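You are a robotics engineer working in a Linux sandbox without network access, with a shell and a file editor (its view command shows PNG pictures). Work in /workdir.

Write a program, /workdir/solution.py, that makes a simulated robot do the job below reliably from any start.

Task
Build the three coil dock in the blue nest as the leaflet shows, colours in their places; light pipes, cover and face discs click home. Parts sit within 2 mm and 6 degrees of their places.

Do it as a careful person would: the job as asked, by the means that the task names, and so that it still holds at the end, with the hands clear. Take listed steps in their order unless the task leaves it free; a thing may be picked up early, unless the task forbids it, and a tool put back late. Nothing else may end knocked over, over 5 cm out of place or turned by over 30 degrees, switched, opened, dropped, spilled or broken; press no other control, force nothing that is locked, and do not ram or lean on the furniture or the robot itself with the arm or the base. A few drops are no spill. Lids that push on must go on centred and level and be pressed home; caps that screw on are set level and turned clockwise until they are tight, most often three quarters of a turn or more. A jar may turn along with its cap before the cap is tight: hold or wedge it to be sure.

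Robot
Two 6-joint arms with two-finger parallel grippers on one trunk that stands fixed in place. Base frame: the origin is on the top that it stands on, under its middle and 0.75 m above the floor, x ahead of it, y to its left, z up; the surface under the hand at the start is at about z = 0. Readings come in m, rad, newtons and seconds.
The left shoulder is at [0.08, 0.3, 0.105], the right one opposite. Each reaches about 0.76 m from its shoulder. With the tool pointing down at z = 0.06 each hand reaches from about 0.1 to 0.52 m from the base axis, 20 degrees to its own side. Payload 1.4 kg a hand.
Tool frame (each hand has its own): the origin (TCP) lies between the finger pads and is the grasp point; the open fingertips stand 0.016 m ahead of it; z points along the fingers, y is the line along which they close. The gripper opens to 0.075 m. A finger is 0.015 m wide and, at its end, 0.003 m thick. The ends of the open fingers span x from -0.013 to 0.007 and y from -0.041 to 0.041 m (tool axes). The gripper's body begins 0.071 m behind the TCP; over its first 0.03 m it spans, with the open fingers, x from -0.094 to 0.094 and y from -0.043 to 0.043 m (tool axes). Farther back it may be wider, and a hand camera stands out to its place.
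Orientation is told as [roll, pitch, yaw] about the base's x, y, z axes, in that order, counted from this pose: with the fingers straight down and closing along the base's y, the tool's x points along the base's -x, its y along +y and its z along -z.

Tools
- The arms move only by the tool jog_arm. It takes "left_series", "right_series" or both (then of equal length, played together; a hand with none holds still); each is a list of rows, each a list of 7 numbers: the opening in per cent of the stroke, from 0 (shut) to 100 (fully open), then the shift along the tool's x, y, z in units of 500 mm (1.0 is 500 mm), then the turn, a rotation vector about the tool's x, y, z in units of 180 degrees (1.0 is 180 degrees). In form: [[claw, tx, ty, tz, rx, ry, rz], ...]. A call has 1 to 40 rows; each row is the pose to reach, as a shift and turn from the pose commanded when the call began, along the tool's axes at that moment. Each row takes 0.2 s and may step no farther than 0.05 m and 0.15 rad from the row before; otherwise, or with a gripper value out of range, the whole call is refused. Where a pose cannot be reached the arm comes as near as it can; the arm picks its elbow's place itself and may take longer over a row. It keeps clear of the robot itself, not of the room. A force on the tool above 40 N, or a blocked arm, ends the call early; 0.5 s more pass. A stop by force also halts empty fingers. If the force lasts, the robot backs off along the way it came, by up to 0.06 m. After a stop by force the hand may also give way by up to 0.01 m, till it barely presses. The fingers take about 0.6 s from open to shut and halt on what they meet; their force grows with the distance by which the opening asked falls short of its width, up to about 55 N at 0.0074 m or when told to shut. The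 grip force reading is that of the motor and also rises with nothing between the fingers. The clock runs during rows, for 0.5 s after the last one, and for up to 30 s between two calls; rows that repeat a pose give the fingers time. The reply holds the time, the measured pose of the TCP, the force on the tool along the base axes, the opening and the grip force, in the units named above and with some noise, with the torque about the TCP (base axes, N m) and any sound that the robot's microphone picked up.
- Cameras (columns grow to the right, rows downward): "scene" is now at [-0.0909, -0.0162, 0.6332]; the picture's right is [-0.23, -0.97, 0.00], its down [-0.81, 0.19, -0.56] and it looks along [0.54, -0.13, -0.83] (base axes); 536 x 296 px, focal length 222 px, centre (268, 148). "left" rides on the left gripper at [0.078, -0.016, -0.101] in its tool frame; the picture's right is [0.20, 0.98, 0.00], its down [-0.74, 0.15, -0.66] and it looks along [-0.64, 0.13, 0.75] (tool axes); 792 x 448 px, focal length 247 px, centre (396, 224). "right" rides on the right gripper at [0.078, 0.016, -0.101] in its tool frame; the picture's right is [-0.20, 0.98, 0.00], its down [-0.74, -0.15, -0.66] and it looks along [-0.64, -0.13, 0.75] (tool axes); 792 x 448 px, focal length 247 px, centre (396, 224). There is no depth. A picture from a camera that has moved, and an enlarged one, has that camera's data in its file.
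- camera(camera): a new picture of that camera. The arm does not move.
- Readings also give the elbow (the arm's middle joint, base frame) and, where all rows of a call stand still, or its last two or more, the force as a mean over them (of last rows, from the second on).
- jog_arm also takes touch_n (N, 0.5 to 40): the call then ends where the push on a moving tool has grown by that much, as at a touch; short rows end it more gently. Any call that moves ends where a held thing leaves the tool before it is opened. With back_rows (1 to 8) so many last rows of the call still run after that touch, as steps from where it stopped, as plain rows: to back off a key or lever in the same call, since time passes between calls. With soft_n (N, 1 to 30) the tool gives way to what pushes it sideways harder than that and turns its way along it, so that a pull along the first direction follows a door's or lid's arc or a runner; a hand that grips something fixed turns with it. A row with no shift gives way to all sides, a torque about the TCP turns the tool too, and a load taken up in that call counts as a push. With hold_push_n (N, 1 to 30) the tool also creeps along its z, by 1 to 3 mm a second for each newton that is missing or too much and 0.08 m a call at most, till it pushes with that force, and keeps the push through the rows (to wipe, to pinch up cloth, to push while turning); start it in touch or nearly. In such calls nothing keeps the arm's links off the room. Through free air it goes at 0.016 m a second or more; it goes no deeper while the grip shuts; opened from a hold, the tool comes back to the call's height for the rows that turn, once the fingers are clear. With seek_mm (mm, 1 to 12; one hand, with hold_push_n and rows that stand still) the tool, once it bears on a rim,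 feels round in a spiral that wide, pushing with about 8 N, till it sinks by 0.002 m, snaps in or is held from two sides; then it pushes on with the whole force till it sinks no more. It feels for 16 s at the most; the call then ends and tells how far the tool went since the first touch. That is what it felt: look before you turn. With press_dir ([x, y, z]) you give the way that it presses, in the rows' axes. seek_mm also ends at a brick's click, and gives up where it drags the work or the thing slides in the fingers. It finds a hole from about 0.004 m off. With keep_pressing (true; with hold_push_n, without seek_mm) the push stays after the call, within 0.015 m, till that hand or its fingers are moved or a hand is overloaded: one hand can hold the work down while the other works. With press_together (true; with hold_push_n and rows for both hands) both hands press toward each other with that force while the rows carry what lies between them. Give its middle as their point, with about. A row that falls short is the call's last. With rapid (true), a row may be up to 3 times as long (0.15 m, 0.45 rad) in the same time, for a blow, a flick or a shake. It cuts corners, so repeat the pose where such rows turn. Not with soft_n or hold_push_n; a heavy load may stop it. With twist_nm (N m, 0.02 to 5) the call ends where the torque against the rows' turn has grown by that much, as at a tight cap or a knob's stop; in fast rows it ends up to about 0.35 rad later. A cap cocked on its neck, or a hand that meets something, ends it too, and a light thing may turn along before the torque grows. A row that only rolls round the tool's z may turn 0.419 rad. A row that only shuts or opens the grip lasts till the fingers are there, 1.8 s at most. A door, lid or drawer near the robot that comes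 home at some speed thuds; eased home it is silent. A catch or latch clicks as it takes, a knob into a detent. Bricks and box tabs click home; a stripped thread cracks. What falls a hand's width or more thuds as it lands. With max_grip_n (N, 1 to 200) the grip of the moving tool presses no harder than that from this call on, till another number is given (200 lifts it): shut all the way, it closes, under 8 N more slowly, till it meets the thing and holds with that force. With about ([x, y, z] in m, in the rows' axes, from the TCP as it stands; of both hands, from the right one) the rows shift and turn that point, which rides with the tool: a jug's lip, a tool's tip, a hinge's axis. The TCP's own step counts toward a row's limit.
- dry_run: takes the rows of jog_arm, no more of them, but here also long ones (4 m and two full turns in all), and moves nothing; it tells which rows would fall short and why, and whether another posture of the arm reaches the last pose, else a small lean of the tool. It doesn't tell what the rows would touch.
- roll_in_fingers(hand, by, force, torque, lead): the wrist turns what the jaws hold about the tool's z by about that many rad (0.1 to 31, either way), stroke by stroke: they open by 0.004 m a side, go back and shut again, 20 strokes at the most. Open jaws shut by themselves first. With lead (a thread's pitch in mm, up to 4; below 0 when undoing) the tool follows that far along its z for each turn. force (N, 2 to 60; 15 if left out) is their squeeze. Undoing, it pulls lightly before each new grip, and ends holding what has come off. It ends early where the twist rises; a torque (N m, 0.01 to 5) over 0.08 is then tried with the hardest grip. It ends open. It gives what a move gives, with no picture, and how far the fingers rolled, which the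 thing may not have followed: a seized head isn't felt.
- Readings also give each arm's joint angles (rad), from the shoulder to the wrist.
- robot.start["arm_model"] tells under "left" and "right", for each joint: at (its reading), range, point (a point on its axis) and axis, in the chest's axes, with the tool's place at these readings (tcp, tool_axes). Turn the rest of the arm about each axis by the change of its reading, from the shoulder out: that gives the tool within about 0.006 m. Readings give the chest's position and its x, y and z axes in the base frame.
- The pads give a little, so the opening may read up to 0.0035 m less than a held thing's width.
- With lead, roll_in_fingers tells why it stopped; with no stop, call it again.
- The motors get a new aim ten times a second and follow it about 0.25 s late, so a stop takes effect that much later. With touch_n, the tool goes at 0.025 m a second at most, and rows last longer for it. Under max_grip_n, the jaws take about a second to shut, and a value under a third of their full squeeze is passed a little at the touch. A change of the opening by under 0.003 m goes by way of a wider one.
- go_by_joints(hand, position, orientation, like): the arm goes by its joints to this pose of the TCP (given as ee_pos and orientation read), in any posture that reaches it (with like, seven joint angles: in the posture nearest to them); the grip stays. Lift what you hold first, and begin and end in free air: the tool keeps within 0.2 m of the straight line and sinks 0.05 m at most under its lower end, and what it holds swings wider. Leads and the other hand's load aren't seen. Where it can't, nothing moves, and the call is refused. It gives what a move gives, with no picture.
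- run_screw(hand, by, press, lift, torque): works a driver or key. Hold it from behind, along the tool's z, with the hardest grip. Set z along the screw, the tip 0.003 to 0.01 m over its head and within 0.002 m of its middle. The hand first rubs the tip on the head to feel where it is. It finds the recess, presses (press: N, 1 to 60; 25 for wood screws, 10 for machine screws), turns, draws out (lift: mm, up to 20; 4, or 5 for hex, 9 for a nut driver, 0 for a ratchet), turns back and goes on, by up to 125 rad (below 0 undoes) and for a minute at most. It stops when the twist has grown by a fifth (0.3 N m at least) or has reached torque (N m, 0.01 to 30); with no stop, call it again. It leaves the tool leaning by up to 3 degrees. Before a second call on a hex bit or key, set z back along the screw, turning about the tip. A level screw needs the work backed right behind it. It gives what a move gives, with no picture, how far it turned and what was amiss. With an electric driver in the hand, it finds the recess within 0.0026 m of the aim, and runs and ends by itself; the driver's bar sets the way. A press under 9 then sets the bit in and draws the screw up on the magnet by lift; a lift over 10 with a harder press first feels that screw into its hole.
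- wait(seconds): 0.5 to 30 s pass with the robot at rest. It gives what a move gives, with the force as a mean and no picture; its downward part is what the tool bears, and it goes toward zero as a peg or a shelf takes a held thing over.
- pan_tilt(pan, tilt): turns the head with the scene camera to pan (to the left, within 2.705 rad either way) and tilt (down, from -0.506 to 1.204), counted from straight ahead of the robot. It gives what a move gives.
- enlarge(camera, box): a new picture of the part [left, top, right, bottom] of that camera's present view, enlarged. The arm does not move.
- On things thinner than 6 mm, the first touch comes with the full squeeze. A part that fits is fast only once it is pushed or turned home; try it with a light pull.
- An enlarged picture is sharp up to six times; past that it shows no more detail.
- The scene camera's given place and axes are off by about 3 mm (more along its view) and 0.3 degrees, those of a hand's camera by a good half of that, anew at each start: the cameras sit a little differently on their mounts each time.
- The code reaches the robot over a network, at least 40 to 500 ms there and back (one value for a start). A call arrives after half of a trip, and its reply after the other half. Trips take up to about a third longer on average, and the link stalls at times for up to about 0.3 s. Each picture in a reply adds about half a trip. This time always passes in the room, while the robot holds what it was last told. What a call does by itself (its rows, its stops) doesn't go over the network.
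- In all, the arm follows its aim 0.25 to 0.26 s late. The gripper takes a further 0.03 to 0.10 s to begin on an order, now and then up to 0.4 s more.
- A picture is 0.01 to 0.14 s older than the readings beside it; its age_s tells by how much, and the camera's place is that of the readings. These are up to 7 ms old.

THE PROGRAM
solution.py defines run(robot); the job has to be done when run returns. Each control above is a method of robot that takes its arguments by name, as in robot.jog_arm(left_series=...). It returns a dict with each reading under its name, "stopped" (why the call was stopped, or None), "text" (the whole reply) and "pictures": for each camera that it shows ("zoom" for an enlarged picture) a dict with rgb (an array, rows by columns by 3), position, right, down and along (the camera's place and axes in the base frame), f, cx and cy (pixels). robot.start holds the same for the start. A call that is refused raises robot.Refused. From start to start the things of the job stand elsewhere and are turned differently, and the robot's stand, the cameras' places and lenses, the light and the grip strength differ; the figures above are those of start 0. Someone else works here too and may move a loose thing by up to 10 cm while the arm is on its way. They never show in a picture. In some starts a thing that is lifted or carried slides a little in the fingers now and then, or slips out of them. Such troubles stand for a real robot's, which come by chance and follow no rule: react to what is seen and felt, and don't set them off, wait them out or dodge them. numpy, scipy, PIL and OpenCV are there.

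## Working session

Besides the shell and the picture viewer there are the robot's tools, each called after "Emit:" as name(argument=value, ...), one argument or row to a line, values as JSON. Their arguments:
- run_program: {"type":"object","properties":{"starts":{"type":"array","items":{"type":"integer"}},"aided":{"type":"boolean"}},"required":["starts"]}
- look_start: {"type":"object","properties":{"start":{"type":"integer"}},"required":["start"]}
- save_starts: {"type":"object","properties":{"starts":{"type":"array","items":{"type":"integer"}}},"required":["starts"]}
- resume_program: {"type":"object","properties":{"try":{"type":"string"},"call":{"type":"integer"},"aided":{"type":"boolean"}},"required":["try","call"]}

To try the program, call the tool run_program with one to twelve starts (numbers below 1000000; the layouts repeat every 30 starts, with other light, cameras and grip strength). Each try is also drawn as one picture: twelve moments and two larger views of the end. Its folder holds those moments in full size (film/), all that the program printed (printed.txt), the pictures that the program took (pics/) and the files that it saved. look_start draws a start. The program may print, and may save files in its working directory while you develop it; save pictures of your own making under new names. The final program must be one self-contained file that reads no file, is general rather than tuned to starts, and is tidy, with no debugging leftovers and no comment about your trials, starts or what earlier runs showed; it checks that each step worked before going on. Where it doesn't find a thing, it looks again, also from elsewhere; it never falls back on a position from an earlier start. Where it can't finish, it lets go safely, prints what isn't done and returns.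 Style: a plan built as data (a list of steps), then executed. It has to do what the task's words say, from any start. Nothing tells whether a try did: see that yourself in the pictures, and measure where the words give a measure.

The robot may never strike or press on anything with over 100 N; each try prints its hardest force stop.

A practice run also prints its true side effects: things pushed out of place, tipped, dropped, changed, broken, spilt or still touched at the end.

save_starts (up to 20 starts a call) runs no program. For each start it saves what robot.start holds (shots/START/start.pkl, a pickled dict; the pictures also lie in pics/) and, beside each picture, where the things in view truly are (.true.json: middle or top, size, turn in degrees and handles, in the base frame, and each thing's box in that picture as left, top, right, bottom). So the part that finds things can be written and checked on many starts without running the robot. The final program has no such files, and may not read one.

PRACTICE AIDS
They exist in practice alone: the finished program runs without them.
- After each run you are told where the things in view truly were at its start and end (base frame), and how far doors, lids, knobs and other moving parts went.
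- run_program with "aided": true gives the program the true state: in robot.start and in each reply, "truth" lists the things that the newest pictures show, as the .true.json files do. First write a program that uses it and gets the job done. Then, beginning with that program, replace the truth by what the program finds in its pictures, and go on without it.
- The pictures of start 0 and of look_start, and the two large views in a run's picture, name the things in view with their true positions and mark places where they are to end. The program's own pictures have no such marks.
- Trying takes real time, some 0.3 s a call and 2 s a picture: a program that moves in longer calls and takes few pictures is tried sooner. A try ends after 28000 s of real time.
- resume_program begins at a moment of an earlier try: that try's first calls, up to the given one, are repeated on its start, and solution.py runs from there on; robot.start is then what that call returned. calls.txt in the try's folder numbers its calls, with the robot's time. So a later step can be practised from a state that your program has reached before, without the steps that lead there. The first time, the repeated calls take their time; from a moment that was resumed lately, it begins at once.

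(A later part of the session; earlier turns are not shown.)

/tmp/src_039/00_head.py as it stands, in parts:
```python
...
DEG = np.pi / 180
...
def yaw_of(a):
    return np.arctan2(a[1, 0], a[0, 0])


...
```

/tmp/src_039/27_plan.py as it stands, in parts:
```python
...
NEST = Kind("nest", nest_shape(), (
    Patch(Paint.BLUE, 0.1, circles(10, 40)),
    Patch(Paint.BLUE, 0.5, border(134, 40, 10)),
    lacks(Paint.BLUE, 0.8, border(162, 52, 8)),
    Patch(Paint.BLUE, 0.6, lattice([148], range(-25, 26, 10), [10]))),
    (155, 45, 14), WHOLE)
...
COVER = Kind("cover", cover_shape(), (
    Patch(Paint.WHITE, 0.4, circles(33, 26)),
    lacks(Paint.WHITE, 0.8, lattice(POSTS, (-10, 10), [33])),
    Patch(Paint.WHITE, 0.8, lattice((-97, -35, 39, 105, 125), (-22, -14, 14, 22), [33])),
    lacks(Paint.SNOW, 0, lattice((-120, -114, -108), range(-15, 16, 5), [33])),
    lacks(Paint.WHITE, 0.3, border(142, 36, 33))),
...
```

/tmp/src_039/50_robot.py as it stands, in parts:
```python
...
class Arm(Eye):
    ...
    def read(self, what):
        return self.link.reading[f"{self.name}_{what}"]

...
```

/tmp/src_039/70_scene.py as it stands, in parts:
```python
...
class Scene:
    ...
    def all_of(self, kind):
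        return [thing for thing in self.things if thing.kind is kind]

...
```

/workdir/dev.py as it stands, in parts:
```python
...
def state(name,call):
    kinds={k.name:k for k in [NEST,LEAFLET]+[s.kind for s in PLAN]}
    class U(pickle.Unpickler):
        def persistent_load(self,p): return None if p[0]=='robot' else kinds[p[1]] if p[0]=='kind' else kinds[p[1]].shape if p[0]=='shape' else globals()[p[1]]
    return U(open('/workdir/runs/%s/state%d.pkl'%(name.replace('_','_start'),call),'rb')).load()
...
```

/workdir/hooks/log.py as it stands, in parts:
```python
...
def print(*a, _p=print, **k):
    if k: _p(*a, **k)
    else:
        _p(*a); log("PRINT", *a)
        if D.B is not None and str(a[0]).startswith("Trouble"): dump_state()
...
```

```bash
cd /workdir && cat src/60_room.py
```

```text
# ---------------------------------------------------------------- keeping clear of things

SPARE, CLUTTER = 5 * MM, 28 * MM
UPRIGHT = np.radians([0, 8, -8, 15, -15, 22, -22])
PITCHES = np.r_[UPRIGHT, np.radians([30, -30, 35, 40, -38, 45, -45, -50, -55])]
PARKED = np.array([0.0, -0.7, 1.55, 0.6, np.pi / 2, 1.4])
PAD = np.array([(x, 0, z) for x in np.linspace(-10.5, 5, 32) for z in np.linspace(-6, 16.5, 46)])
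FINGER_BALLS = np.array([(x, y, z, radius) for z, y, radius, xs in (
    (14.8, 1.5, 1.7, (-9, -5, -1, 3.5)), (10, 2, 2.4, (-10, -5.5, -1, 4)), (3, 2.5, 3.5, (-13, -5, 3)),
    (-6, 3, 4.5, (-19, -9, 2)), (-16, 4.5, 6, (-24, -12, 1)), (-30, 7.5, 9, (-32, -17, -2)),
    (-50, 12, 14, (-42, -24, -6))) for x in xs])
BODY_BALLS = np.array([(x, y, -88, 24) for x in (-72, -44, -14) for y in (-34, 0, 34)]
                      + [(-44, 0, -125, 36), (-44, 0, -166, 40), (15, 0, -122, 14), (45, 0, -112, 18)])

# The robot keeps these balls of its left hand, whatever the opening, out of rods (ends, radius) round
# its own base, the other arm and the mast. For the right hand the rods are mirrored.
GUARDED = np.array([(x, side * y, z, radius) for side in (-1, 1) for x, y, z, radius in (
    (6, 42, -1, -1), (-20, 39, -9, 4), (2, 47, -27, 4), (-2, 52, -53, 9), (-48, 31, -60, 30),
    (-85, 53, -64, 7), (-69, 22, -102, 29), (-44, 21, -118, 38), (82, 20, -144, 16))]) * MM
GUARDS = np.array([(60, 228, 37, 60, 372, 37, 50), (60, -228, 37, 60, -372, 37, 52),
                   (80, -300, 105, -90, -300, 307, 57), (3, 0, 0, 3, 0, 35, 57),
                   (35, 0, 20, -75, 0, 300, 30)]) * MM

Carry = namedtuple("Carry", "cost thing arm grip grasp source target")


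def cheapest(carries):
    return min(filter(None, carries), key=lambda carry: carry.cost, default=None)


def above(frame, height):
    return frame @ level(0, 0, height)


def hover_of(thing, grip):
    """How far above its grasp the hand first stops to look at a part."""
    return (thing.kind.size[2] - grip.tips + 22) * MM


def grasp_pose(grip, yaw, pitch):
    """The tool's pose in a part's frame, leaning about the line along which the fingers close."""
    rotation = turn_y(-pitch) @ TOOL_DOWN
    pad = PAD @ rotation.T
    rise = grip.tips - pad[:, 2].min()
    touching = (pad[:, 2] + rise <= grip.top) & (pad[:, 2] + rise >= 0)
    return level(grip.x * MM, 0, 0, yaw) @ pose(rotation, np.r_[-pad[touching, 0].mean(), 0, rise] * MM)


def rolled(grasp, grip, sign=1):
    """The grasp with the grip's roll: about the tool's x, through the middle of the grip."""
    pivot = pose(None, grip.middle)
    return pivot @ pose(turn(sign * grip.roll * DEG * grasp[:3, 0])) @ inverse(pivot) @ grasp


def hand_balls(arm, opening):
    """Balls (x, y, z, radius) that fill the hand, in the tool's frame: the fingers come first."""
    finger = FINGER_BALLS * MM + (0, opening / 2, 0, 0)
    return np.vstack([finger, finger * (1, -1, 1, 1), BODY_BALLS * MM, np.r_[arm.mount[:3, 3], 15 * MM]])


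def part_balls(kind, where):
    """Points on the underside and the top of a part."""
    length, width, height = np.array(kind.size) * MM
    xs, ys = np.linspace(-length, length, 3 + int(length / 0.012)), np.linspace(-width, width, 3)
    points = [(x, y, z) for x in xs for y in ys for z in (0, height)]
    return np.c_[apply(where, points), np.zeros(len(points))]


def placed_balls(where, balls):
    return np.c_[apply(where, balls[:, :3]), balls[:, 3]]


def arm_balls(hand, joints):
    """The tool's pose, and balls that fill the upper arm (the first five), forearm and wrist."""
    tool, axes, points = linkage(hand, joints)
    shares = np.linspace(0, 1, 5)[:, None]
    middles = np.vstack([points[1] + shares * (points[2] - points[1]),
                         points[2] + shares[1:] * (points[3] - points[2]),
                         points[4] + 0.045 * SIDE[hand] * axes[4]])
    return tool, np.c_[middles, [0.042] * 4 + [0.06] + [0.045] * 4 + [0.04]]


def ball_gap(a, b):
    return (np.linalg.norm(a[:, None, :3] - b[:, :3], axis=2) - a[:, 3:] - b[:, 3]).min()


def guard_gap(arm, joints):
    """How far the hand is from where the robot would refuse to take it, for fear of meeting itself."""
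    tool, _, points = linkage(arm.name, joints - arm.errors[0])
    rods = np.vstack([GUARDS * SIDE[arm.name] ** np.array([0, 1, 0, 0, 1, 0, 0]),
                      np.r_[points[1], points[2], 54 * MM]])
    offsets, spans = apply(tool, GUARDED[:, :3])[:, None] - rods[:, :3], rods[:, 3:6] - rods[:, :3]
    shares = ((offsets * spans).sum(2) / (spans ** 2).sum(1)).clip(0, 1)
    return (np.linalg.norm(offsets - shares[..., None] * spans, axis=2) - rods[:, 6] - GUARDED[:, 3:]).min()


def robot_stand():
    s = Shape()
    s.drum(0, 0, 54, 0, 47)
    s.box(-36, 36, -36, 36, 0, 63)
    s.drum(0, 0, 34, 0, 106)
    s.hull(np.vstack([circle(23, 106), circle(25, 300, x=-75)]))
    s.drum(-90, 0, 50, 290, 700)
    for y in (-300, 300):
        s.drum(60, y, 42, 0, 90)
        s.box(15, 95, y - 102, y + 102, 0, 5)
    return s


STAND = robot_stand()


class Room:
    """Plans grasps and ways that keep an arm, and what it holds, clear of everything else."""

    def __init__(self, arms, things):
        self.arms, self.things = arms, things
        self.fixtures, self.spurned = [(STAND, np.eye(4))], []

    def fence(self, low, high):
        """Keeps the arms over the bench: there may be walls beside it and machines behind it."""
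        s, (_, right), (far, left) = Shape(), low / MM, high / MM
        s.box(far - 20, 2000, -2000, 2000, 0, 2000)
        s.box(-2000, 2000, -2000, right - 70, 0, 2000)
        s.box(-2000, 2000, left + 70, 2000, 0, 2000)
        self.fixtures[1:] = [(s, np.eye(4))]

    def gaps(self, balls, ignore=(), ground=0.0):
        """How far each ball stays from the ground and from all that is known to lie on the bench."""
        gap = balls[:, 2] - ground
        lying = [(t.shape, t.pose) for t in self.things if not t.holder and t not in ignore]
        for shape, where in self.fixtures + lying:
            local = apply(inverse(where), balls[:, :3])
            outside = np.maximum(shape.bounds[0] - local, local - shape.bounds[1]).max(1)
            near = outside < balls[:, 3] + 0.04
            if near.any():
                gap[near] = np.minimum(gap[near], shape.distances(local[near]))
        return gap - balls[:, 3]

    def body_gap(self, arm, path, carried, ignore=(), ground=0.0):
        """The least gap of the arm's links and of balls that its tool carries, along a path."""
        least, moving = np.inf, []
        for joints in path:
            tool, links = arm_balls(arm.name, joints)
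            balls = placed_balls(tool, carried)
            least = min(least, ball_gap(balls, links[:5]) + 4 * MM, guard_gap(arm, joints) + 4 * MM)
            moving += [balls, links[3:]]
        moving = np.vstack(moving)
        for other in self.arms:
            if other is not arm:
                least = min(least, ball_gap(moving, arm_balls(other.name, PARKED)[1]))
        return min(least, self.gaps(moving, ignore, ground).min())

    @staticmethod
    def reach(arm, tool, margin=0.04):
        """Joint angles for a tool pose, if it is well within reach."""
        joints = joints_for(arm.name, tool)
        if joints is None or joints[2] < FOREARM_BEND + 8 * margin:
            return None
        if np.linalg.norm(apply(tool, -WRIST_TO_TOOL)[:2] - column(arm.name)[:2]) < 0.05:
            return None
        motors = joints - arm.errors[0]
        return joints if (np.minimum(motors - JOINT_LOW, JOINT_HIGH - motors) > margin).all() else None

    def raised(self, arm, joints, height, outward):
        """The arm with its tool so much higher and farther out, leaning outward if it must. Or None."""
        tool, axes, _ = linkage(arm.name, joints)
        position = tool[:3, 3] + height * UP + outward * np.cross(axes[1], UP)
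        for lean in np.arange(0, 0.9, 0.05):
            if (found := self.reach(arm, pose(turn(-lean * axes[1]) @ tool[:3, :3], position), 0.02)) is not None:
                return found
        return None

    def way(self, arm, goal):
        """Corners of a way to the goal's joint angles: up, over, and down. None if there is no way."""
        start, carried = arm.joints, hand_balls(arm, arm.opening)
        if arm.held:
            carried = np.vstack([hand_balls(arm, arm.read("gripper_width")),
                                 part_balls(arm.held.kind, arm.held.pose)])

        def gap(a, b, ground=CLUTTER):
            count = 2 + int(np.abs(b - a).max() / 0.04)
            return self.body_gap(arm, np.linspace(a, b, count), carried, ground=ground)

        def lifts(joints):
            """Higher and higher postures near these joint angles that come no nearer to anything."""
            found, least = [joints], min(gap(joints, joints, 0) - 2 * MM, 10 * MM)
            for height in (0.02, 0.04, 0.07, 0.11):
                options = []
                for slant in (0, 0.5, 1, 2, -0.5):
                    up = self.raised(arm, joints, height, slant * height)
                    if up is not None and gap(joints, up, 0) > least:
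                        options.append((gap(up, up, 0), up))
                        if options[-1][0] > 15 * MM:
                            break
                found.append(max(options, key=lambda option: option[0], default=(0, found[-1]))[1])
            return found

        def lowered(legs):
            """A part is carried low, so that it does not fall far if it slips."""
            spots = [legs[0]]
            for a, b in zip(legs, legs[1:]):
                spots += list(np.linspace(a, b, 2 + int(np.abs(b - a).max() / 0.25))[1:])
            for drop, k in itertools.product((0.04, 0.02, 0.02, 0.01, 0.005), range(1, len(spots) - 1)):
                low = self.raised(arm, spots[k], -drop, 0)
                if low is not None and min(gap(spots[k - 1], low), gap(low, spots[k + 1])) > 15 * MM:
                    spots[k] = low
            return spots

        ups, downs, random = lifts(start), lifts(goal), np.random.default_rng(0)
        for margin in (15 * MM, 7 * MM, 2 * MM):
            starts = [i for i, up in enumerate(ups) if gap(up, up) > margin]
            ends = [j for j, down in enumerate(downs) if gap(down, down) > margin]
            pairs = [(ups[i], downs[j]) for i, j in sorted(itertools.product(starts, ends), key=sum)]
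            detours = (self.detour(arm, *random.choice(pairs), random, boldness)
                       for boldness in np.linspace(0.3, 1.8, 150) if pairs)
            for legs in itertools.chain(pairs, filter(None, detours)):
                if all(gap(a, b) > margin for a, b in zip(legs, legs[1:])):
                    return [*(lowered(legs) if arm.held else legs), goal]
        return None

    def detour(self, arm, start, goal, random, boldness):
        """A way by two more postures, higher up and mostly drawn in toward the arm's column. Or None."""
        outward, rise, corners = random.uniform(-0.2, 0.08) * boldness, random.uniform(0, 0.1) * boldness, []
        for share in np.sort(random.uniform(-0.2, 1.2, 2).clip(0, 1)):
            joints = start + share * (goal - start)
            joints[5] = start[5] + random.uniform(-0.3, 1.3) * (goal[5] - start[5])
            corners.append(self.raised(arm, joints, rise, outward))
        return None if any(corner is None for corner in corners) else [start, *corners, goal]

    def lookout(self, arm, point):
        """A tool pose from which the hand's camera sees a point well, or None."""
        options = []
        for yaw, pitch, distance, aside in itertools.product(np.arange(0, WHOLE, 15 * DEG), np.arange(-0.4, 0.7, 0.2),
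                                                             (0.27, 0.33, 0.4), (0, -0.6, 0.6)):
            tool = pose(turn_z(yaw) @ turn_y(-pitch) @ TOOL_DOWN)
            ray = np.array([aside, -0.37, 1])
            tool[:3, 3] = point - apply(tool @ arm.mount, distance * ray / np.linalg.norm(ray))
            if (joints := self.reach(arm, tool, 0.08)) is not None:
                options.append((abs(pitch) + 4 * distance + abs(aside) + 0.4 * abs(joints[5]), joints))

        def clear(joints):
            tool, links = arm_balls(arm.name, joints)
            return (not Balls(links[:9]).hides(point[None], apply(tool, arm.mount[:3, 3]), 10 * MM)[0]
                    and self.body_gap(arm, [joints], hand_balls(arm, STROKE)) > 0.025)

        postures = filter(clear, (joints for _, joints in sorted(options, key=lambda option: option[0])))
        return next((forward(arm.name, joints) for joints in itertools.islice(postures, 0, 12, 4)
                     if self.way(arm, joints)), None)

    def stance_cost(self, arm, thing, frame, grip, grasp, rise):
        """How awkward it is to have the hand at a part in that frame, and up to rise above it.

        A stance costs more if it is like one in which something went wrong, above all a tight one.
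        """
        tools = [drawn_back(frame @ grasp, height) for height in (0, rise / 3, rise)]
        path = [self.reach(arm, tool, margin) for tool, margin in zip(tools, (0.04, 0.03, 0.015))]
        if any(joints is None for joints in path):
            return np.inf
        fingers, body = np.split(hand_balls(arm, grip.width * MM + 2 * SPARE), [2 * len(FINGER_BALLS)])
        finger_gap = self.gaps(np.vstack([placed_balls(tool, fingers) for tool in tools]), [thing]).min()
        body_gap = self.body_gap(arm, path, body, [thing])
        if not thing.holder:
            body_gap = min(body_gap, (thing.shape.distances(apply(grasp, body[:, :3])) - body[:, 3]).min())
        if finger_gap < -0.5 * MM or body_gap < 4 * MM:
            return np.inf
        slack = np.minimum(path - JOINT_LOW, JOINT_HIGH - path).min()
        stretch = min(path[0][2], path[-1][2]) - FOREARM_BEND
        offs = [np.abs(step_between(tools[0], tool) / (0.5, 0.5, 0.5, 0.03, 0.02, 0.07)) for tool in self.spurned]
        spurns = sum(1.15 - 0.3 * off[:3].max() for off in offs if off.max() < 1)
        return (2 * np.exp(-finger_gap / (2 * MM)) + (2 + 4 * spurns) * np.exp(-body_gap / (10 * MM))
                + 2 * spurns ** 2 + 0.5 * np.exp(-slack / 0.08) + 3 * np.exp(-stretch / 0.3)
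                + 0.05 * abs(path[0][5]))

    def touches(self, thing, frame, spots, pitches=UPRIGHT, rolls=(0,)):
        """Ways to set the shut fingers on one of the spots of a part's top, the handiest first."""
        height, options = thing.kind.size[2], []
        for arm, pitch, roll, yaw in itertools.product(self.arms, pitches, rolls, np.arange(0, WHOLE, 15 * DEG)):
            grip = Grip(0, height, height + 0.5, roll=roll)
            base = 5 * pitch ** 2 + abs(roll) / 20 + 0.5 * np.linalg.norm((arm.tool - frame)[:3, 3])
            for spot in spots:
                grasp = level(*spot) @ rolled(grasp_pose(grip, yaw, pitch), grip)
                if (cost := self.stance_cost(arm, thing, frame, grip, grasp, 25 * MM)) < np.inf:
                    cost += base + np.linalg.norm(np.subtract(spot, spots[0])) / (4 * MM)
                    options.append(Carry(cost, thing, arm, grip, grasp, frame, frame))
        return sorted(options, key=lambda option: option.cost)

    def carry(self, thing, source, target, rise, pitches=UPRIGHT, yaw_step=15):
        """The handiest way for one arm to take a part from one frame to another, or None."""
        best = None
        for pitch, grip, arm in itertools.product(pitches, thing.kind.grips, self.arms):
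            base = 3 * thing.kind.grips.index(grip) + 2.5 * (pitch / 0.5) ** 2
            if best and base >= best.cost:
                continue
            yaws = np.radians(grip.yaws or range(0, 360, yaw_step))
            grasps = [grasp_pose(grip, yaw, pitch) for yaw in yaws]
            takes = [self.stance_cost(arm, thing, source, grip, rolled(g, grip), hover_of(thing, grip))
                     for g in grasps]
            if min(takes) == np.inf:
                continue
            puts = [self.stance_cost(arm, thing, target, grip, g, rise) for g in grasps]
            for i, j in itertools.product(range(len(yaws)), repeat=2):
                cost, period = base + takes[i] + puts[j], thing.kind.period
                alike = not period or abs(wrapped(yaws[j] - yaws[i], period)) < 0.01
                if alike and cost < (best.cost if best else np.inf):
                    best = Carry(cost, thing, arm, grip, rolled(grasps[i], grip), source,
                                 target @ level(0, 0, 0, yaws[j] - yaws[i]))
        return best
```

```bash
cd /workdir && cat src/70_scene.py
```

```text
# ---------------------------------------------------------------- finding and following the things

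BENCH_POINTS = lattice(np.arange(0, 0.73, 0.02), np.arange(-0.8, 0.81, 0.02), [0])
HEAD_VIEWS = (0.62, 0.98), (-0.62, 0.98)
SURE, FAIR, LIKELY = 0.84, 0.76, 0.62
DOCK_HEIGHTS, LEANS = (12, 24, 36), np.radians([22, -22, 42, -42])
LOOKALIKES = [(level((middle + shift) * MM, 0, 0, yaw), yaw + abs(shift) / 4)
              for middle, yaw in ((0, 0), (4, np.pi)) for shift in (0, -74, 74)]
PUSHED = spread_of(1 * DEG, 6 * DEG, 8 * MM, 2 * MM)


def fit_noise(shape, view):
    """How far a fit may be off although it lies on the edges."""
    ray = view[:3, :3].T @ view[:3, 3]
    angle = 0.25 * MM / shape.span()
    noise = spread_of(angle + 0.05 * DEG, angle, 0.1 * MM, 0.1 * MM)
    noise[3:, 3:] += np.outer(ray, ray) * (0.6 * angle + 0.002) ** 2
    return noise


def first_doubt(kind, where, eye, astray):
    """How far a thing may be from where its colours put it; one that is astray may lean on others."""
    tilt, height = {FLOOR: (8, 7), LEAFLET: (1.5, 4), NEST: (0.1, 0.3)}.get(
        kind, (8, 4) if where[2, 2] < 0.99 else (4, 4) if astray else (1.5, 5) if kind.shelf else (0.3, 0.4))
    yaw = 2.5 if kind.period == WHOLE else 12 if kind.period or kind is SINK else 0.1
    spread = spread_of(tilt * DEG, yaw * DEG, (12 if kind is LEAFLET else 2.5) * MM, 0)
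    spread[1, 1] = min(spread[1, 1], (3 * DEG) ** 2) if kind.long else spread[1, 1]
    ray = apply(inverse(where), eye)
    spread[3:, 3:] += np.outer(ray, ray) * (height * MM / ray[2]) ** 2
    return spread


@lru_cache
def footprint(kind, margin):
    length, width = np.array(kind.size[:2]) + margin
    return lattice(np.linspace(-length, length, 9 + int(length / 5)), np.linspace(-width, width, 9), [4]) * MM


class Scene:
    """Knows what lies where, and takes the cameras to where they can see it."""

    def __init__(self, robot):
        self.link, self.belief = Link(robot), Belief()
        self.head = Head(self.link, self.belief)
        self.arms = [Arm(self.link, self.belief, hand) for hand in HANDS]
        self.things, self.fitted, self.hints, self.bare, self.astray = [], [], [], None, set()
        self.room = Room(self.arms, self.things)

    @property
    def dock(self):
        return self.all_of(NEST)[0]

    def all_of(self, kind):
        return [thing for thing in self.things if thing.kind is kind]

    def on_dock(self, place):
        return (np.abs(apply(inverse(self.dock.pose), place[:3, 3])[:2]) < (0.15, 0.045)).all()

    def seat_of(self, step):
        return self.dock.pose @ level(step.x * MM, 0, (NEST_TOP + step.z) * MM)

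    def missing(self):
        wanted = Counter([NEST, LEAFLET] + [step.kind for step in PLAN[len(self.fitted):]])
        return wanted - Counter(thing.kind for thing in self.things)

    def forget(self, thing):
        self.things.remove(thing)
        self.belief.forget(thing)

    def lose(self, thing):
        """A thing is not where it was thought to be: it is to be sought, round there first."""
        self.hints.append((1.0, thing.kind, thing.place[:3, 3] * (1, 1, 0)))
        self.astray.add(thing.kind)
        if thing.holder:
            thing.holder.held = None
        self.forget(thing)

    # ---- moving

    def go(self, arm, tool):
        """Takes an arm through free air to a pose; the other arm makes room first."""
        for other in self.arms:
            if other is not arm:
                self.park(other)
        joints = joints_for(arm.name, tool)
        way = None if joints is None else self.room.way(arm, joints)
        self.room.spurned.append(tool)
        if way is None:
            raise Trouble(f"the {arm.name} arm has no free way")
        arm.travel(way)
        self.room.spurned.pop()

    def park(self, arm):
        if np.abs(arm.joints - PARKED).max() > 0.1:
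            way = self.room.way(arm, PARKED)
            if way is None:
                raise Trouble(f"the {arm.name} arm has no free way back")
            arm.travel(way)

    def find_bearings(self, arm):
        """A first look at the nest tells the arm how far its readings are off."""
        if not arm.oriented:
            points = apply(self.dock.pose, lattice((0, -0.08, 0.08), [0], [0]))
            tool = next((tool for point in points if (tool := self.room.lookout(arm, point)) is not None), None)
            if tool is not None:
                self.go(arm, tool)
            if tool is None or not self.sight(arm, [arm.picture()], self.dock):
                raise Trouble(f"the {arm.name} hand does not see the nest")
            arm.oriented = True

    def watch(self, point):
        """Takes the nearer hand that can do so to where it sees a point. Gives that arm, or None."""
        for arm in sorted(self.arms, key=lambda arm: np.linalg.norm(column(arm.name) - point)):
            if (tool := self.room.lookout(arm, point)) is not None:
                self.find_bearings(arm)
                self.go(arm, tool)
                return arm
        return None

    # ---- looking

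    def blinds(self, eye):
        """The parts of the robot that may stand in the eye's way, as (shape, pose) pairs."""
        balls, fingers = [], []
        for arm in self.arms:
            links = arm_balls(arm.name, arm.joints)[1]
            balls += [links[:9] * (1, 1, 1, 0.8), np.r_[column(arm.name) / (1, 1, 2), 0.04]]
            if arm is eye:
                fingers = [(finger_solids(arm.read("gripper_width") / 2 / MM), arm.tool)]
            else:
                balls += [links[9:], placed_balls(arm.tool, hand_balls(arm, STROKE))]
        return [(Balls(np.vstack(balls)), np.eye(4))] + fingers

    def fitter(self, eye, pictures, thing):
        """A fitter that knows what may stand between the eye and the thing."""
        camera = eye.camera
        solids = [(t.shape, t.place) for t in self.things if t is not thing] + self.blinds(eye)
        points = apply(thing.place, np.vstack(thing.shape.edges)[::3, :3])
        blinds = [(shape, inverse(camera) @ where) for shape, where in solids if shape.hides(
            apply(inverse(where), points), apply(inverse(where), camera[:3, 3]), 8 * MM).any()]
        return Fitter(pictures, thing.shape, blinds)

    def expect(self, eye, thing):
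        """Where the eye should see a thing, the errors that bear on that, and their spread."""
        view = inverse(eye.camera) @ thing.place
        terms = [(thing, np.eye(6))] + ([] if thing.holder else [(eye, eye.pull(thing.place))])
        return view, terms, self.belief.spread_of(terms) + fit_noise(thing.shape, view)

    def sight(self, eye, pictures, thing, doubt=None, least=0.55, gain=0.1):
        """Fits a thing where it is expected, or within the doubt if that gains enough, and learns from it."""
        view, terms, spread = self.expect(eye, thing)
        fitter = self.fitter(eye, pictures, thing)
        fit = fitter.locate(view, spread)
        if doubt is not None and fit.support < 1 - 1.5 * gain:
            wider = fitter.locate(view, spread + doubt)
            if wider.support > max(fit.support + gain, 0.72) and wider.count >= 15:
                self.belief.loosen(thing, doubt)
                fit, spread = wider, spread + doubt
        if fit.support < least or fit.count < 15:
            return None
        self.belief.learn(terms, spread, fit)
        return fit

    def look(self, arm, thing, margin, doubt=None, **demands):
        """Fits a thing in a picture with so much room round it; failing that, in a wider one."""
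        for room in (margin, 2 * margin + 5 * MM):
            picture = arm.picture(apply(thing.place, thing.shape.corners(room)))
            if fit := self.sight(arm, [picture], thing, doubt, **demands):
                return fit
        return None

    def tell_ends(self, arm, thing):
        """A long part looks much the same end for end, or one post along: takes what fits best."""
        view, _, spread = self.expect(arm, thing)
        fitter = self.fitter(arm, [arm.picture()], thing)
        fits = [fitter.locate(view @ other, spread + PUSHED / 16) for other, _ in LOOKALIKES]
        if best := np.argmax([fit.count * (fit.support - 0.6) - handicap
                              for fit, (_, handicap) in zip(fits, LOOKALIKES)]):
            thing.pose = arm.camera @ fits[best].pose
            self.belief.renew(thing, PUSHED / 9)

    # ---- searching

    def vacant(self, eye, kind, where):
        """Whether a thing could lie there: nothing known is in its place or in front of it,
        and no other of its kind, loose or fitted, is in line with it.
        """
        height, camera = kind.size[2] * MM * UP, eye.camera[:3, 3]
        top = where[:3, 3] + height
        if STAND.distances(top[None])[0] < -2 * MM:
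            return False
        for place in [t.place for t in self.all_of(kind)] + [self.seat_of(s) for s in self.fitted if s.kind is kind]:
            ray = place[:3, 3] + height - camera
            if angle_between(top - camera, ray) * np.linalg.norm(ray) < 0.7 * max(kind.size[1:]) * MM:
                return False
        for thing in self.things:
            spot, origin = apply(inverse(thing.place), [top, camera])
            reach = np.maximum(np.array(thing.kind.size[:2]) + 4, 25) * MM
            beneath = thing.kind is not LEAFLET and (np.abs(spot[:2]) < reach).all()
            if thing.shape.hides(spot[None], origin, 3 * MM)[0] or beneath and thing.kind is not NEST:
                return False
        return True

    def places(self, eye, chart, kind):
        """Where the colours suggest a thing. One that is astray may lie on the bench or the dock, or lean."""
        postures = {(kind.shelf, 0)}
        if kind in self.astray:
            postures |= {(height, 0) for height in (0, *DOCK_HEIGHTS)} | {(0, lean) for lean in LEANS}
        for height, lean in sorted(postures):
            lift, tilt = kind.size[1] * abs(np.sin(lean)) * UP, turn_x(lean)
            looks = [patch._replace(points=(patch.points @ tilt.T if k else patch.points) + lift)
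                     for k, patch in enumerate(kind.looks)]
            places = (where @ pose(tilt, lift * MM)
                      for where in chart.search(looks, WHOLE if lean else kind.period, height * MM))
            places = (where for where in places
                      if self.vacant(eye, kind, where) and (height not in DOCK_HEIGHTS or self.on_dock(where)))
            yield from itertools.islice(places, 3 if kind.long or lean else 8)

    def try_out(self, eye, pictures, kind, where):
        """How well the outline of a thing of that kind fits near there, and how much of it shows.

        A part may hide the nest's orange mark. The leaflet has that end on the left, which then decides.
        """
        thing = Thing(kind, where)
        self.belief.renew(thing, first_doubt(kind, where, eye.camera[:3, 3], kind in self.astray))
        view, _, spread = self.expect(eye, thing)
        self.belief.forget(thing)
        fit = self.fitter(eye, pictures, thing).locate(view, spread)
        shown = fit.count / len(kind.shape.samples(inverse(fit.pose)[:3, 3]))
        handicap = 0.15 if kind is NEST and where[1, 0] > 0 else 0
        return fit.support - (0.2 if kind is LEAFLET else 0.4) * max(0.0, 0.85 - shown) - handicap

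    def admit(self, eye, pictures, kind, where):
        thing = Thing(kind, where)
        slide = np.diag([0, 0, 1, 1, 1, 0]) @ -eye.pull(where)
        self.belief.renew(thing, first_doubt(kind, where, eye.camera[:3, 3], kind in self.astray), [(eye, slide)])
        self.things.append(thing)
        if not self.sight(eye, pictures, thing, least=FAIR if kind.grips else LIKELY):
            self.forget(thing)

    def scan(self, eye, points):
        """Looks round the points for missing things, big ones first.

        What the head sees doubtfully, or at an unknown height, becomes a hint for the hands.
        """
        pictures = eye.tiles(points)
        if self.all_of(NEST):
            self.sight(eye, pictures, self.dock, least=0.7)
        chart = Chart(pictures, eye.camera)
        for kinds in ([NEST, LEAFLET], [FLOOR, BOARD, COVER], [kind for kind in self.missing() if not kind.long]):
            trials = [(self.try_out(eye, pictures, kind, where), kind, where)
                      for kind in filter(self.missing().get, kinds) for where in self.places(eye, chart, kind)]
            for merit, kind, where in sorted(trials, key=lambda trial: -trial[0]):
                if merit > LIKELY and self.missing()[kind] and self.vacant(eye, kind, where):
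                    if eye is self.head and kind.grips and (merit < SURE or kind in self.astray and not kind.long):
                        self.hints.append((merit, kind, where[:3, 3]))
                    elif merit > FAIR or not kind.grips:
                        self.admit(eye, pictures, kind, where)
        return chart

    def overlooked(self, eye, points):
        """Which of the points are out of the eye's sight: too far aside, or behind the robot or a part."""
        camera = eye.camera
        local = apply(inverse(camera), points)
        missed = ~eye.lens.inside(eye.lens.project(local), 8) | (np.linalg.norm(local, axis=1) > 2.2 * camera[2, 3])
        for shape, where in self.blinds(eye) + [(t.shape, t.place) for t in self.all_of(COVER) + self.all_of(NEST)]:
            missed |= shape.hides(apply(inverse(where), points), apply(inverse(where), camera[:3, 3]), 8 * MM)
        return missed

    def visit(self, point):
        """Scans round a point with a hand's camera. Gives that arm, or None."""
        if arm := self.watch(point):
            self.scan(arm, BENCH_POINTS[np.linalg.norm(BENCH_POINTS - point, axis=1) < 0.19])
        return arm

    def follow_hints(self, hints):
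        visited = []
        for _, kind, point in hints:
            if self.missing()[kind] and all(np.linalg.norm(point - other) > 0.06 for other in visited):
                visited.append(point)
                self.visit(point)

    def comb(self, needed, points):
        """Takes the hands' cameras over the free ones of the points, big patches first, until a kind is found."""
        random = np.random.default_rng(self.link.calls)
        points = points[self.room.gaps(np.c_[points + 20 * MM * UP, np.full(len(points), 16 * MM)]) > 0]
        while self.missing()[needed] and len(points):
            crowds = KDTree(points).query_ball_point(points, 0.08, return_length=True)
            if crowds.max() < 4:
                break
            point = points[np.argmax(crowds * random.uniform(0.8, 1, len(points)))]
            apart, arm = np.linalg.norm(points - point, axis=1), self.visit(point)
            points = points[(apart > 0.03) & ((apart > 0.17) | self.overlooked(arm, points)) if arm else apart > 0.05]

    def survey(self, needed):
        """Seeks what is missing: round where it was lost, with the head, and with the hands again.

        Only for the kind that is needed now do the hands go over the bench, first where the head cannot see.
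        """
        hints, self.hints = self.hints[::-1], []
        self.follow_hints(hints)
        if not self.missing()[needed] and self.bare is not None:
            return
        for arm in self.arms:
            self.park(arm)
        self.bare, unseen, nudge = False, True, np.random.default_rng(self.link.calls).uniform(-0.04, 0.04, 2)
        for view in HEAD_VIEWS:
            self.head.turn_to(*(view + nudge))
            self.bare = self.bare | self.scan(self.head, BENCH_POINTS).mask(Paint.BENCH)
            unseen = unseen & self.overlooked(self.head, BENCH_POINTS)
        if not (self.all_of(NEST) and self.all_of(LEAFLET)):
            raise Trouble("the nest and its leaflet are not found")
        if len(self.room.fixtures) == 1:
            self.room.fence(*Chart.extent(self.bare))
        hints, self.hints = sorted(self.hints, key=lambda hint: -hint[0]), []
        self.follow_hints(hints)
        self.comb(needed, BENCH_POINTS[unseen])
        self.comb(needed, BENCH_POINTS[unseen | self.bare[Chart.cells(*BENCH_POINTS.T[:2])]])
        self.uncover()

    def uncover(self):
        """What loose parts hide of the bench is bare as well, for the time when they are gone."""
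        eye, bare = self.head.camera[:3, 3], ndimage.binary_closing(self.bare, iterations=2).astype(np.uint8)
        for thing in self.things:
            if thing.kind.grips and thing.pose[2, 3] < 5 * MM:
                rays = apply(thing.pose, thing.shape.corners(4 * MM)) - eye
                rows, columns = Chart.cells(*(eye - rays * eye[2] / rays[:, 2:]).T[:2])
                cv2.fillConvexPoly(bare, cv2.convexHull(np.int32(np.c_[columns, rows])), 1)
        self.bare = bare > 0

    def is_free(self, kind, where, margin, share=1.0, ignore=()):
        """Whether so much of the bench is bare under a part and a margin (millimetres), with nothing on it."""
        points = apply(where, footprint(kind, margin))
        return (self.bare[Chart.cells(*points.T[:2])].mean() >= share
                and self.room.gaps(np.c_[points, np.zeros(len(points))], ignore, -np.inf).min() > 0)

    def free_spots(self, kind, near):
        """Poses on bare bench with room round a part: roomy ones first, and those near a point."""
        yaws, cramped = np.arange(0, kind.period or 0.1, 30 * DEG), []
        spots = lattice(np.arange(0.12, 0.5, 0.04), np.arange(-0.4, 0.41, 0.04), yaws)
        for x, y, yaw in spots[np.argsort(np.linalg.norm(spots[:, :2] - near[:2], axis=1), kind="stable")]:
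            if self.is_free(kind, where := level(x, y, 0, yaw), 7):
                if self.is_free(kind, where, 22, 0.93):
                    yield where
                else:
                    cramped.append(where)
        yield from cramped
```

```bash
cd /workdir && ls runs/039_start259/*.pkl; cat seg.sh; ./seg.sh 039_259 440 520 220
```

```text
runs/039_start259/scan1.pkl
runs/039_start259/scan2.pkl
runs/039_start259/scan3.pkl
runs/039_start259/scan4.pkl
runs/039_start259/state479.pkl
runs/039_start259/state491.pkl
runs/039_start259/state495.pkl
runs/039_start259/state499.pkl
runs/039_start259/state503.pkl
runs/039_start259/state507.pkl
runs/039_start259/state511.pkl
runs/039_start259/state515.pkl
#!/bin/bash
# seg.sh run_start from to
awk -v a=$2 -v b=$3 '{n=substr($1,2)+0} n>=a&&n<=b' /workdir/runs/${1/_/_start}/log.txt | grep -v "stops so far.*None\|None \['stops so far\|  try " | sed -E 's/^\[([0-9]+) [0-9]+s\] */\1 /; s/ cpu.*//; s/ dq \[[^]]*\]//; s/  +/ /g' | cut -c1-${4:-150}
440 see#263 left nest OK 0.78 n=1210 r(-0.1 0.0 -0.1) t(0.4 -0.5 -0.2)
441 see#264 left yellow coil OK 0.93 0.93 n=121 r(0.3 -0.0 -0.0) t(0.2 -0.4 0.3)
441 CHECK yellow coil r(0.2 -0.0 0.0) t(0.1 -0.4 0.1)
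441 TAKE red coil [0.319, 0.005, 0.012] tilt 1 to [0.299, 0.163, 0.037] left grip 0 cost 1.6 pitch 8 yaw -43 -> -28
442 move left n=26 at [313.2 7.4 53.1] err [-3.1 -0.4 -1.5] F [-0. 0. 1.] w 58.6
443 see#265 left red coil OK 0.89 n=129 r(-0.4 0.9 -0.0) t(-1.6 -1.2 4.4)
444 move left n=5 at [313.8 9.1 39.5] err [-0.5 1.2 -1.4] F [ 0. -0. -0.] w 40.3
445 see#266 left red coil OK 0.90 n=129 r(0.3 -0.4 -0.0) t(-0.8 0.1 0.9)
446 move left n=4 at [314.3 8.2 29.2] err [ 0.3 0.3 -1.6] F [-2. 1. -1.] w 40.0
447 see#267 left red coil OK 0.89 n=129 r(-0.2 -0.5 0.1) t(0.7 0.5 0.1)
448 move left n=2 at [313.7 7.8 31. ] err [-0.3 -0.1 0.3] F [ 2. -2. 0.] w 38.7
449 grip left 0.0 -> 27.9 N 16.1
450 move left n=9 at [315.3 6.6 61.4] err [ 0.6 -0.8 1.3] F [-0. 0. -1.] w 27.9
451 see#268 left red coil HELD OK 0.90 n=115 r(-1.2 -1.0 0.0) t(1.7 -1.3 0.9)
452 move left n=22 at [294.9 166.4 72.5] err [0.9 0.7 0.2] F [-1. -0. 0.] w 27.9
453 see#269 left nest OK 0.72 n=868 r(-0.1 -0.0 0.1) t(0.4 -0.0 -1.1)
453 see#270 left red coil HELD OK 0.90 n=116 r(-0.4 0.0 0.0) t(-0.1 0.1 0.1)
454 move left n=5 at [292.9 165.2 61. ] err [-1.2 -0.4 -1.2] F [0. 0. 0.] w 27.9
455 see#271 left nest OK 0.71 n=783 r(-0.0 -0.0 0.1) t(-0.2 -0.2 0.0)
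455 see#272 left red coil HELD OK 0.90 n=115 r(-0.1 0.1 0.0) t(-0.3 0.2 0.4)
456 move left n=2 at [294.1 166.2 60.9] err [-0. 0.6 -0.2] F [ 1. -1. 0.] w 27.9
457 see#273 left nest OK 0.71 n=799 r(0.0 0.1 0.0) t(-0.1 0.2 0.2)
457 see#274 left red coil HELD OK 0.89 n=116 r(-0.2 -0.1 -0.0) t(0.0 0.0 -0.0)
458 move left n=2 at [293.9 166.1 61.1] err [-0.2 0.6 -0. ] F [ 0. -0. -1.] w 27.7
459 see#275 left nest OK 0.71 n=801 r(-0.0 0.0 0.0) t(0.0 -0.0 0.1)
459 see#276 left red coil HELD OK 0.90 n=115 r(-0.1 -0.0 -0.0) t(-0.0 0.0 -0.0)
460 move left n=2 at [293.7 165.7 62.1] err [-0.4 0.2 0.9] F [ 0. -0. 2.] w 27.7
461 see#277 left nest OK 0.71 n=799 r(-0.0 -0.0 -0.0) t(0.2 -0.2 0.1)
461 see#278 left red coil HELD OK 0.89 n=115 r(-0.1 0.1 0.0) t(-0.2 0.1 0.2)
462 move left n=7 at [294.3 165.7 53.7] err [ 0.2 0.2 -0.1] F [-0. -0. 1.] w 27.7
463 move left n=2 at [294.4 165. 55. ] err [ 0.3 -0.5 1.1] F [-1. 1. 0.] w 27.7
464 see#279 left nest OK 0.70 n=730 r(-0.0 0.0 0.0) t(0.4 -0.3 0.2)
464 see#280 left red coil HELD OK 0.89 n=115 r(-0.2 0.2 0.0) t(-0.3 0.2 0.4)
464 INSERT red coil True clicks 3/3 r(-0.2 -0.2 -0.0) t(0.4 -0.4 3.2)
465 grip left 36.7 -> 36.8 N 0.0
466 move left n=8 at [294.7 164.5 76.7] err [ 0.2 -0.5 0.1] F [-0. 0. -1.] w 36.8
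467 see#281 left nest OK 0.73 n=864 r(0.0 -0.0 -0.0) t(0.3 0.4 -0.0)
468 see#282 left red coil OK 0.91 0.91 n=129 r(-0.3 0.0 -0.0) t(-0.6 0.5 1.1)
468 CHECK red coil r(-0.2 0.0 0.0) t(-0.1 0.1 0.2)
468 TAKE cover [0.486, 0.703, 0.0] tilt 1 to [0.44, 0.4, 0.0] left grip 1 cost 8.6 pitch 30 yaw 31 -> -0
470 move left n=55 at [485.8 661.4 66.1] err [ 0.1 0.2 -1.7] F [2. 3. 0.] w 58.6
471 see#283 left cover OK 0.92 n=401 r(-0.7 -0.3 0.2) t(1.0 -2.5 4.8)
473 move left n=5 at [495.4 667.4 54.6] err [2.2 1.3 1.5] F [ 0. -0. 0.] w 41.0
474 see#284 left cover OK 0.92 n=401 r(0.0 -0.1 0.1) t(0.2 -0.2 0.0)
475 move left n=5 at [500.5 671.1 42.8] err [1.7 1.3 1. ] F [5. 3. 1.] w 40.7
476 see#285 left cover OK 0.91 n=395 r(-0.2 -0.1 0.0) t(-0.0 -0.8 1.6)
477 move left n=2 at [499.5 670.2 42.8] err [0.5 0.4 1. ] F [-2. -2. -2.] w 38.7
478 grip left 0.0 -> 27.4 N 32.8
479 !! jog_arm stopped in row 9 (left hand): the held thing left the tool; the commanded pose is now the measured one ['stopped in row 9 (left hand): the held thing left the tool; the commanded pose is now the measured o
479 PRINT Trouble: the left arm was stopped: stopped in row 9 (left hand): the held thing left the tool; the commanded pose is now the measured one.
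481 grip left 33.6 -> 34.0 N 0.0
482 move left n=10 at [473.6 654.1 93.3] err [-0.7 0.4 0.4] F [2. 1. 0.] w 34.0
484 move left n=21 at [404.9 620.9 117.9] err [-1.1 1.4 2.2] F [1. 1. 1.] w 34.0
489 SCAN 4 left 5
489 see#286 left nest FAIL 0.00 n=0 r(0.0 0.0 0.0) t(0.0 0.0 0.0)
489 see#287 left cover OK 0.91 n=416 r(8.3 5.3 -5.1) t(-16.8 112.6 7.2)
489 SURVEYED missing []
489 things [('leaflet', 0.52, 0.28), ('nest', 0.3, 0.24), ('pink fa', 0.3, -0.27), ('black f', 0.13, -0.05), ('grey fa', 0.44, 0.18), ('cover', 0.5, 0.73)]
490 move left n=9 at [436.6 659.2 68. ] err [-0.1 0.4 2.7] F [-2. -2. -0.] w 34.0
491 see#288 left cover OK 0.91 n=108 r(0.0 0.1 -0.3) t(-0.4 -10.0 3.9)
491 PRINT Trouble: no cover lay where an arm could take it.
493 move left n=10 at [424.9 644.3 88.7] err [-0.4 -1.6 -0.6] F [2. 1. 0.] w 34.0
494 move left n=4 at [431.5 654.2 71.2] err [-0.5 0.1 2.1] F [-1. -2. -1.] w 34.0
495 see#289 left cover OK 0.91 n=108 r(0.1 0.0 0.0) t(-0.8 0.9 0.9)
495 PRINT Trouble: no cover lay where an arm could take it.
497 move left n=10 at [418.5 641.2 95.8] err [-0.9 -1. 0.3] F [1. 1. 1.] w 34.0
498 move left n=5 at [431.8 656.4 71.8] err [-0.3 1.6 2.9] F [-0. 0. 0.] w 34.0
499 see#290 left cover OK 0.91 n=108 r(0.1 0.0 0.1) t(-0.9 -0.4 1.0)
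499 PRINT Trouble: no cover lay where an arm could take it.
501 move left n=10 at [418.4 642.3 94.7] err [-1.1 -1.5 -0.4] F [1. 1. 0.] w 34.0
502 move left n=5 at [430.7 655.8 69.2] err [-1. 0.6 0.3] F [-2. -2. -1.] w 34.0
503 see#291 left cover OK 0.91 n=108 r(0.2 0.1 0.1) t(-0.9 -2.1 2.4)
503 PRINT Trouble: no cover lay where an arm could take it.
505 move left n=10 at [418.8 642.4 91.6] err [ 0. -1. -0.5] F [1. 2. 1.] w 34.0
506 move left n=5 at [430.5 656.7 70.4] err [-0.6 1.7 1.1] F [-1. -2. 1.] w 34.0
507 see#292 left cover OK 0.91 n=108 r(0.1 0.0 0.0) t(-0.5 0.5 1.1)
507 PRINT Trouble: no cover lay where an arm could take it.
509 move left n=10 at [417.1 644.7 93.9] err [-0.9 0.2 -0.5] F [ 1. 1. -0.] w 34.0
510 move left n=5 at [431.7 655.6 69. ] err [ 0.7 0.2 -0.2] F [-3. -1. -0.] w 34.0
511 see#293 left cover OK 0.91 n=108 r(0.1 0.0 0.1) t(-0.9 -0.5 1.2)
511 PRINT Trouble: no cover lay where an arm could take it.
513 move left n=10 at [420.3 643.1 92.6] err [ 0.4 -0.3 -0.4] F [2. 1. 0.] w 34.0
514 move left n=5 at [430.6 657.2 70. ] err [-0.2 1.6 0.7] F [-0. -0. 1.] w 34.0
515 see#294 left cover OK 0.91 n=108 r(0.1 0.0 0.1) t(-0.8 -0.7 1.5)
515 PRINT Trouble: no cover lay where an arm could take it.
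515 PRINT Stopped: gave up after 8 attempts.
517 move left n=10 at [418.4 644.7 92.3] err [-0.1 -0.1 -1.1] F [ 1. 1. -0.] w 34.0
519 move left n=44 at [288.9 256.1 537.5] err [-5. -0.6 2.3] F [-0. -1. 0.] w 34.0
519 PRINT Not fitted: cover, black face disc, grey face disc, pink face disc.
519 END
```

```bash
cd /workdir && cat > /tmp/d1.py <<'E'
exec(open('/workdir/dev.py').read())
for c in (479,491,495,515):
    B=state('039_259',c); arm=B.arms[0]
    print(c,'errors',np.array(arm.errors)/DEG)
    for th in B.all_of(COVER)+B.all_of(NEST):
        P=th.place; print('  ',th.kind.name,P[:3,3],yaw_of(P)/DEG,'tilt',np.degrees(np.arccos(P[2,2])))
    print('  hints',[(k.name,p) for _,k,p in B.hints], 'spurned',len(B.room.spurned))
E
python /tmp/d1.py; cat src/27_plan.py | sed -n 1,120p; python ov.py 3 1 039_259:283,285,287,288
```

```text
479 errors [[-1.256 -0.21   0.727  0.549  1.727 -0.93 ]
 [-0.023  0.271  0.168  0.121 -0.114 -0.027]]
   cover [0.473 0.695 0.023] 121.78273923249752 tilt 0.7175301828492016
   nest [ 0.296  0.239 -0.001] -88.2616553722882 tilt 0.3267521107193197
  hints [] spurned 0
491 errors [[-1.231 -0.194  0.716  0.562  1.721 -0.925]
 [ 0.091  0.349  0.122  0.039 -0.084  0.033]]
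   cover [ 0.499  0.73  -0.047] -58.31820019628532 tilt 34.15569436056982
   nest [ 0.296  0.239 -0.001] -88.28065839654897 tilt 0.3366303806538183
  hints [] spurned 1
495 errors [[-1.234 -0.194  0.717  0.563  1.722 -0.925]
 [ 0.066  0.275  0.13   0.077 -0.063  0.023]]
   cover [ 0.499  0.731 -0.047] -58.297764640070945 tilt 34.13081413720239
   nest [ 0.296  0.239 -0.001] -88.27846823362478 tilt 0.3376043097531602
  hints [] spurned 2
515 errors [[-1.238 -0.181  0.718  0.574  1.721 -0.928]
 [ 0.09   0.289  0.145  0.076 -0.054  0.035]]
   cover [ 0.497  0.732 -0.046] -58.27875551194189 tilt 34.1736206445226
   nest [ 0.296  0.239 -0.001] -88.27593451028663 tilt 0.3475834226317275
  hints [] spurned 7


# ---------------------------------------------------------------- the parts and the plan

@dataclass(frozen=True)
class Grip:
    """Where the fingers take a part (millimetres), and at what yaws: any, or else those given.

    A flat part on the bench is taken with the fingertips pushed down on the bench. A slender one may
    be taken with the hand rolled to one side (degrees); the closing fingers then tip it into line.
    """
    width: float
    tips: float
    top: float
    x: float = 0.0
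    yaws: tuple = ()
    push: float = 0.0
    roll: float = 0.0

    @property
    def middle(self):
        return np.array([self.x, 0, (max(self.tips, 0) + self.top) / 2]) * MM


@dataclass(frozen=True, eq=False)
class Kind:
    """A sort of thing: half its length and width, and its height, in millimetres.

    Period is the turn that maps it onto itself, zero for round parts. It may lie on a rack of the
    height shelf. Its best grip comes first. Its guides begin at the height entry above its place;
    it is let go at drop. A part that clicks home has spots (along x) on which it may be pressed.
    """
    name: str
    shape: Shape
    looks: tuple
    size: tuple
    period: float = 0.0
    grips: tuple = ()
    entry: float = 0.0
    drop: float = 0.0
    shelf: float = 0.0
    spots: tuple = ()
    squeeze: float = 20.0

    @property
    def long(self):
        return self.size[0] > 100


def circles(z, *radii):
    return np.vstack([circle(radius, z, 10) for radius in radii])


def border(length, width, z):
    return np.vstack([lattice(np.linspace(-length, length, 9), (-width, width), [z]),
                      lattice((-length, length), np.linspace(-width, width, 7), [z])])


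def coil(colour, paint, radius):
    looks = (Patch(paint, 0.5, circles(4, 6.2)), Patch(Paint.ORANGE, 0.6, circles(4, radius / 2 + 2.5)),
             Patch(paint, 0.3, circles(4, radius - 1.5)))
    grips = Grip(2 * radius, -1.5, 4), Grip(2 * radius, 0.3, 4, push=3)
    return Kind(colour + " coil", coil_shape(radius), looks, (radius, radius, 4), 0, grips,
                entry=6.3, drop=2, shelf=15)


def face(colour, paint):
    looks = (Patch(paint, 1, circle(2, 11, 3)), Patch(paint, 0.95, circles(11, 4, 7, 12, 22)),
             lacks(paint, 0.7, circles(8, 33)))
    return Kind(colour + " face disc", face_shape(paint is Paint.BLACK), looks, (26, 26, 11), 0,
                (Grip(52, 4.7, 8),), entry=6, spots=(0,))


WHOLE = 2 * np.pi
ACROSS, ALONG = (0, 180), (90, 270)
ENDS_IN_SIGHT = tuple(yaw + off for yaw in ALONG for off in range(-45, 46, 15))
LEAFLET = Kind("leaflet", leaflet_shape(), (
    Patch(Paint.WHITE, 0.6, np.array([leaflet_point(y, 8) for y in range(-20, 21, 10)])),
    lacks(Paint.WHITE, 0.6, lattice([-12], range(-200, 201, 50), [0])),
    Patch(Paint.WHITE, 0.7, np.array([leaflet_point(*p) for p in lattice(range(-208, 209, 52), (8, 50, 100))])),
    lacks(Paint.WHITE, 0.6, np.array([leaflet_point(*p) for p in lattice((-226, 226), (10, 40, 70, 100))]))),
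    (200, 213, 263), WHOLE)
NEST = Kind("nest", nest_shape(), (
    Patch(Paint.BLUE, 0.1, circles(10, 40)),
    Patch(Paint.BLUE, 0.5, border(134, 40, 10)),
    lacks(Paint.BLUE, 0.8, border(162, 52, 8)),
    Patch(Paint.BLUE, 0.6, lattice([148], range(-25, 26, 10), [10]))),
    (155, 45, 14), WHOLE)
FLOOR = Kind("floor", floor_shape(), (
    Patch(Paint.SLATE, 0.5, circles(8, 15)),
    Patch(Paint.ORANGE, 0.5, lattice((-123, -112), (-15, 0, 15), [11.6])),
    Patch(Paint.SLATE, 0.6, lattice((-90, -55, -15, 20, 58, 95, 125), (-19, 19), [8])),
    lacks(Paint.SLATE, 0.4, border(143, 37, 3))),
    (135, 29, 32), WHOLE, (Grip(7.8, 16, 30, 2, ENDS_IN_SIGHT), Grip(7.8, 16, 30, 2)),
    entry=4, shelf=7, squeeze=40)
BOARD = Kind("board", board_shape(), (
    Patch(Paint.GREEN, 0.6, circles(1.6, 14)),
    Patch(Paint.BLACK, 0.3, np.vstack([circle(6, 7.7, 4, x) for x in SOCKETS])),
    Patch(Paint.GREEN, 0.55, border(122, 18, 1.6)),
    lacks(Paint.GREEN, 0.8, border(137, 31, 1.6)),
    Patch(Paint.WHITE, 0, border(14.5, 14.5, 5) + (FAN_PLACE, 0, 0))),
    (130, 24.5, 8), WHOLE, (Grip(49, -5, 1.6, yaws=ACROSS), Grip(14.4, 3.2, 7.7, x=-35)),
    entry=20, shelf=14)
FAN = Kind("fan", fan_shape(), (
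    Patch(Paint.ORANGE, 0.7, circle(1.5, 12.5, 4)),
    Patch(Paint.BLACK, 0.7, border(10, 10, 13)),
    lacks(Paint.BLACK, 0.25, border(16, 16, 8))),
    (13, 13, 13), WHOLE / 4, (Grip(26, 6.5, 13, yaws=ACROSS + ALONG),), entry=4.5, squeeze=35)
PIPE = Kind("light pipe", pipe_shape(), (
    Patch(Paint.WHITE, 0.75, circle(1.7, 24, 4)),
    Patch(Paint.GLASS, 0.6, lattice([0], [0], range(4, 15, 2))),
    lacks(Paint.WHITE, 0.5, circles(24, 8.5)),
    Patch(Paint.BENCH, 0.25, circles(24, 10, 14))),
    (5, 5, 24), 0, (Grip(10, 10, 22), Grip(10, 16, 22), *(Grip(10, 14, 22, roll=roll) for roll in (22, -22))),
    entry=6.1, spots=(0,), squeeze=35)
SINK = Kind("heat sink", sink_shape(), (
    Patch(Paint.WHITE, 0.8, circles(10, 8)),
    lacks(Paint.WHITE, 0.5, circle(1, 10, 4)),
    lacks(Paint.WHITE, 0.6, circles(8, 23))),
    (17, 17, 10), 0, (Grip(34, 3, 10),), entry=18.3)
```

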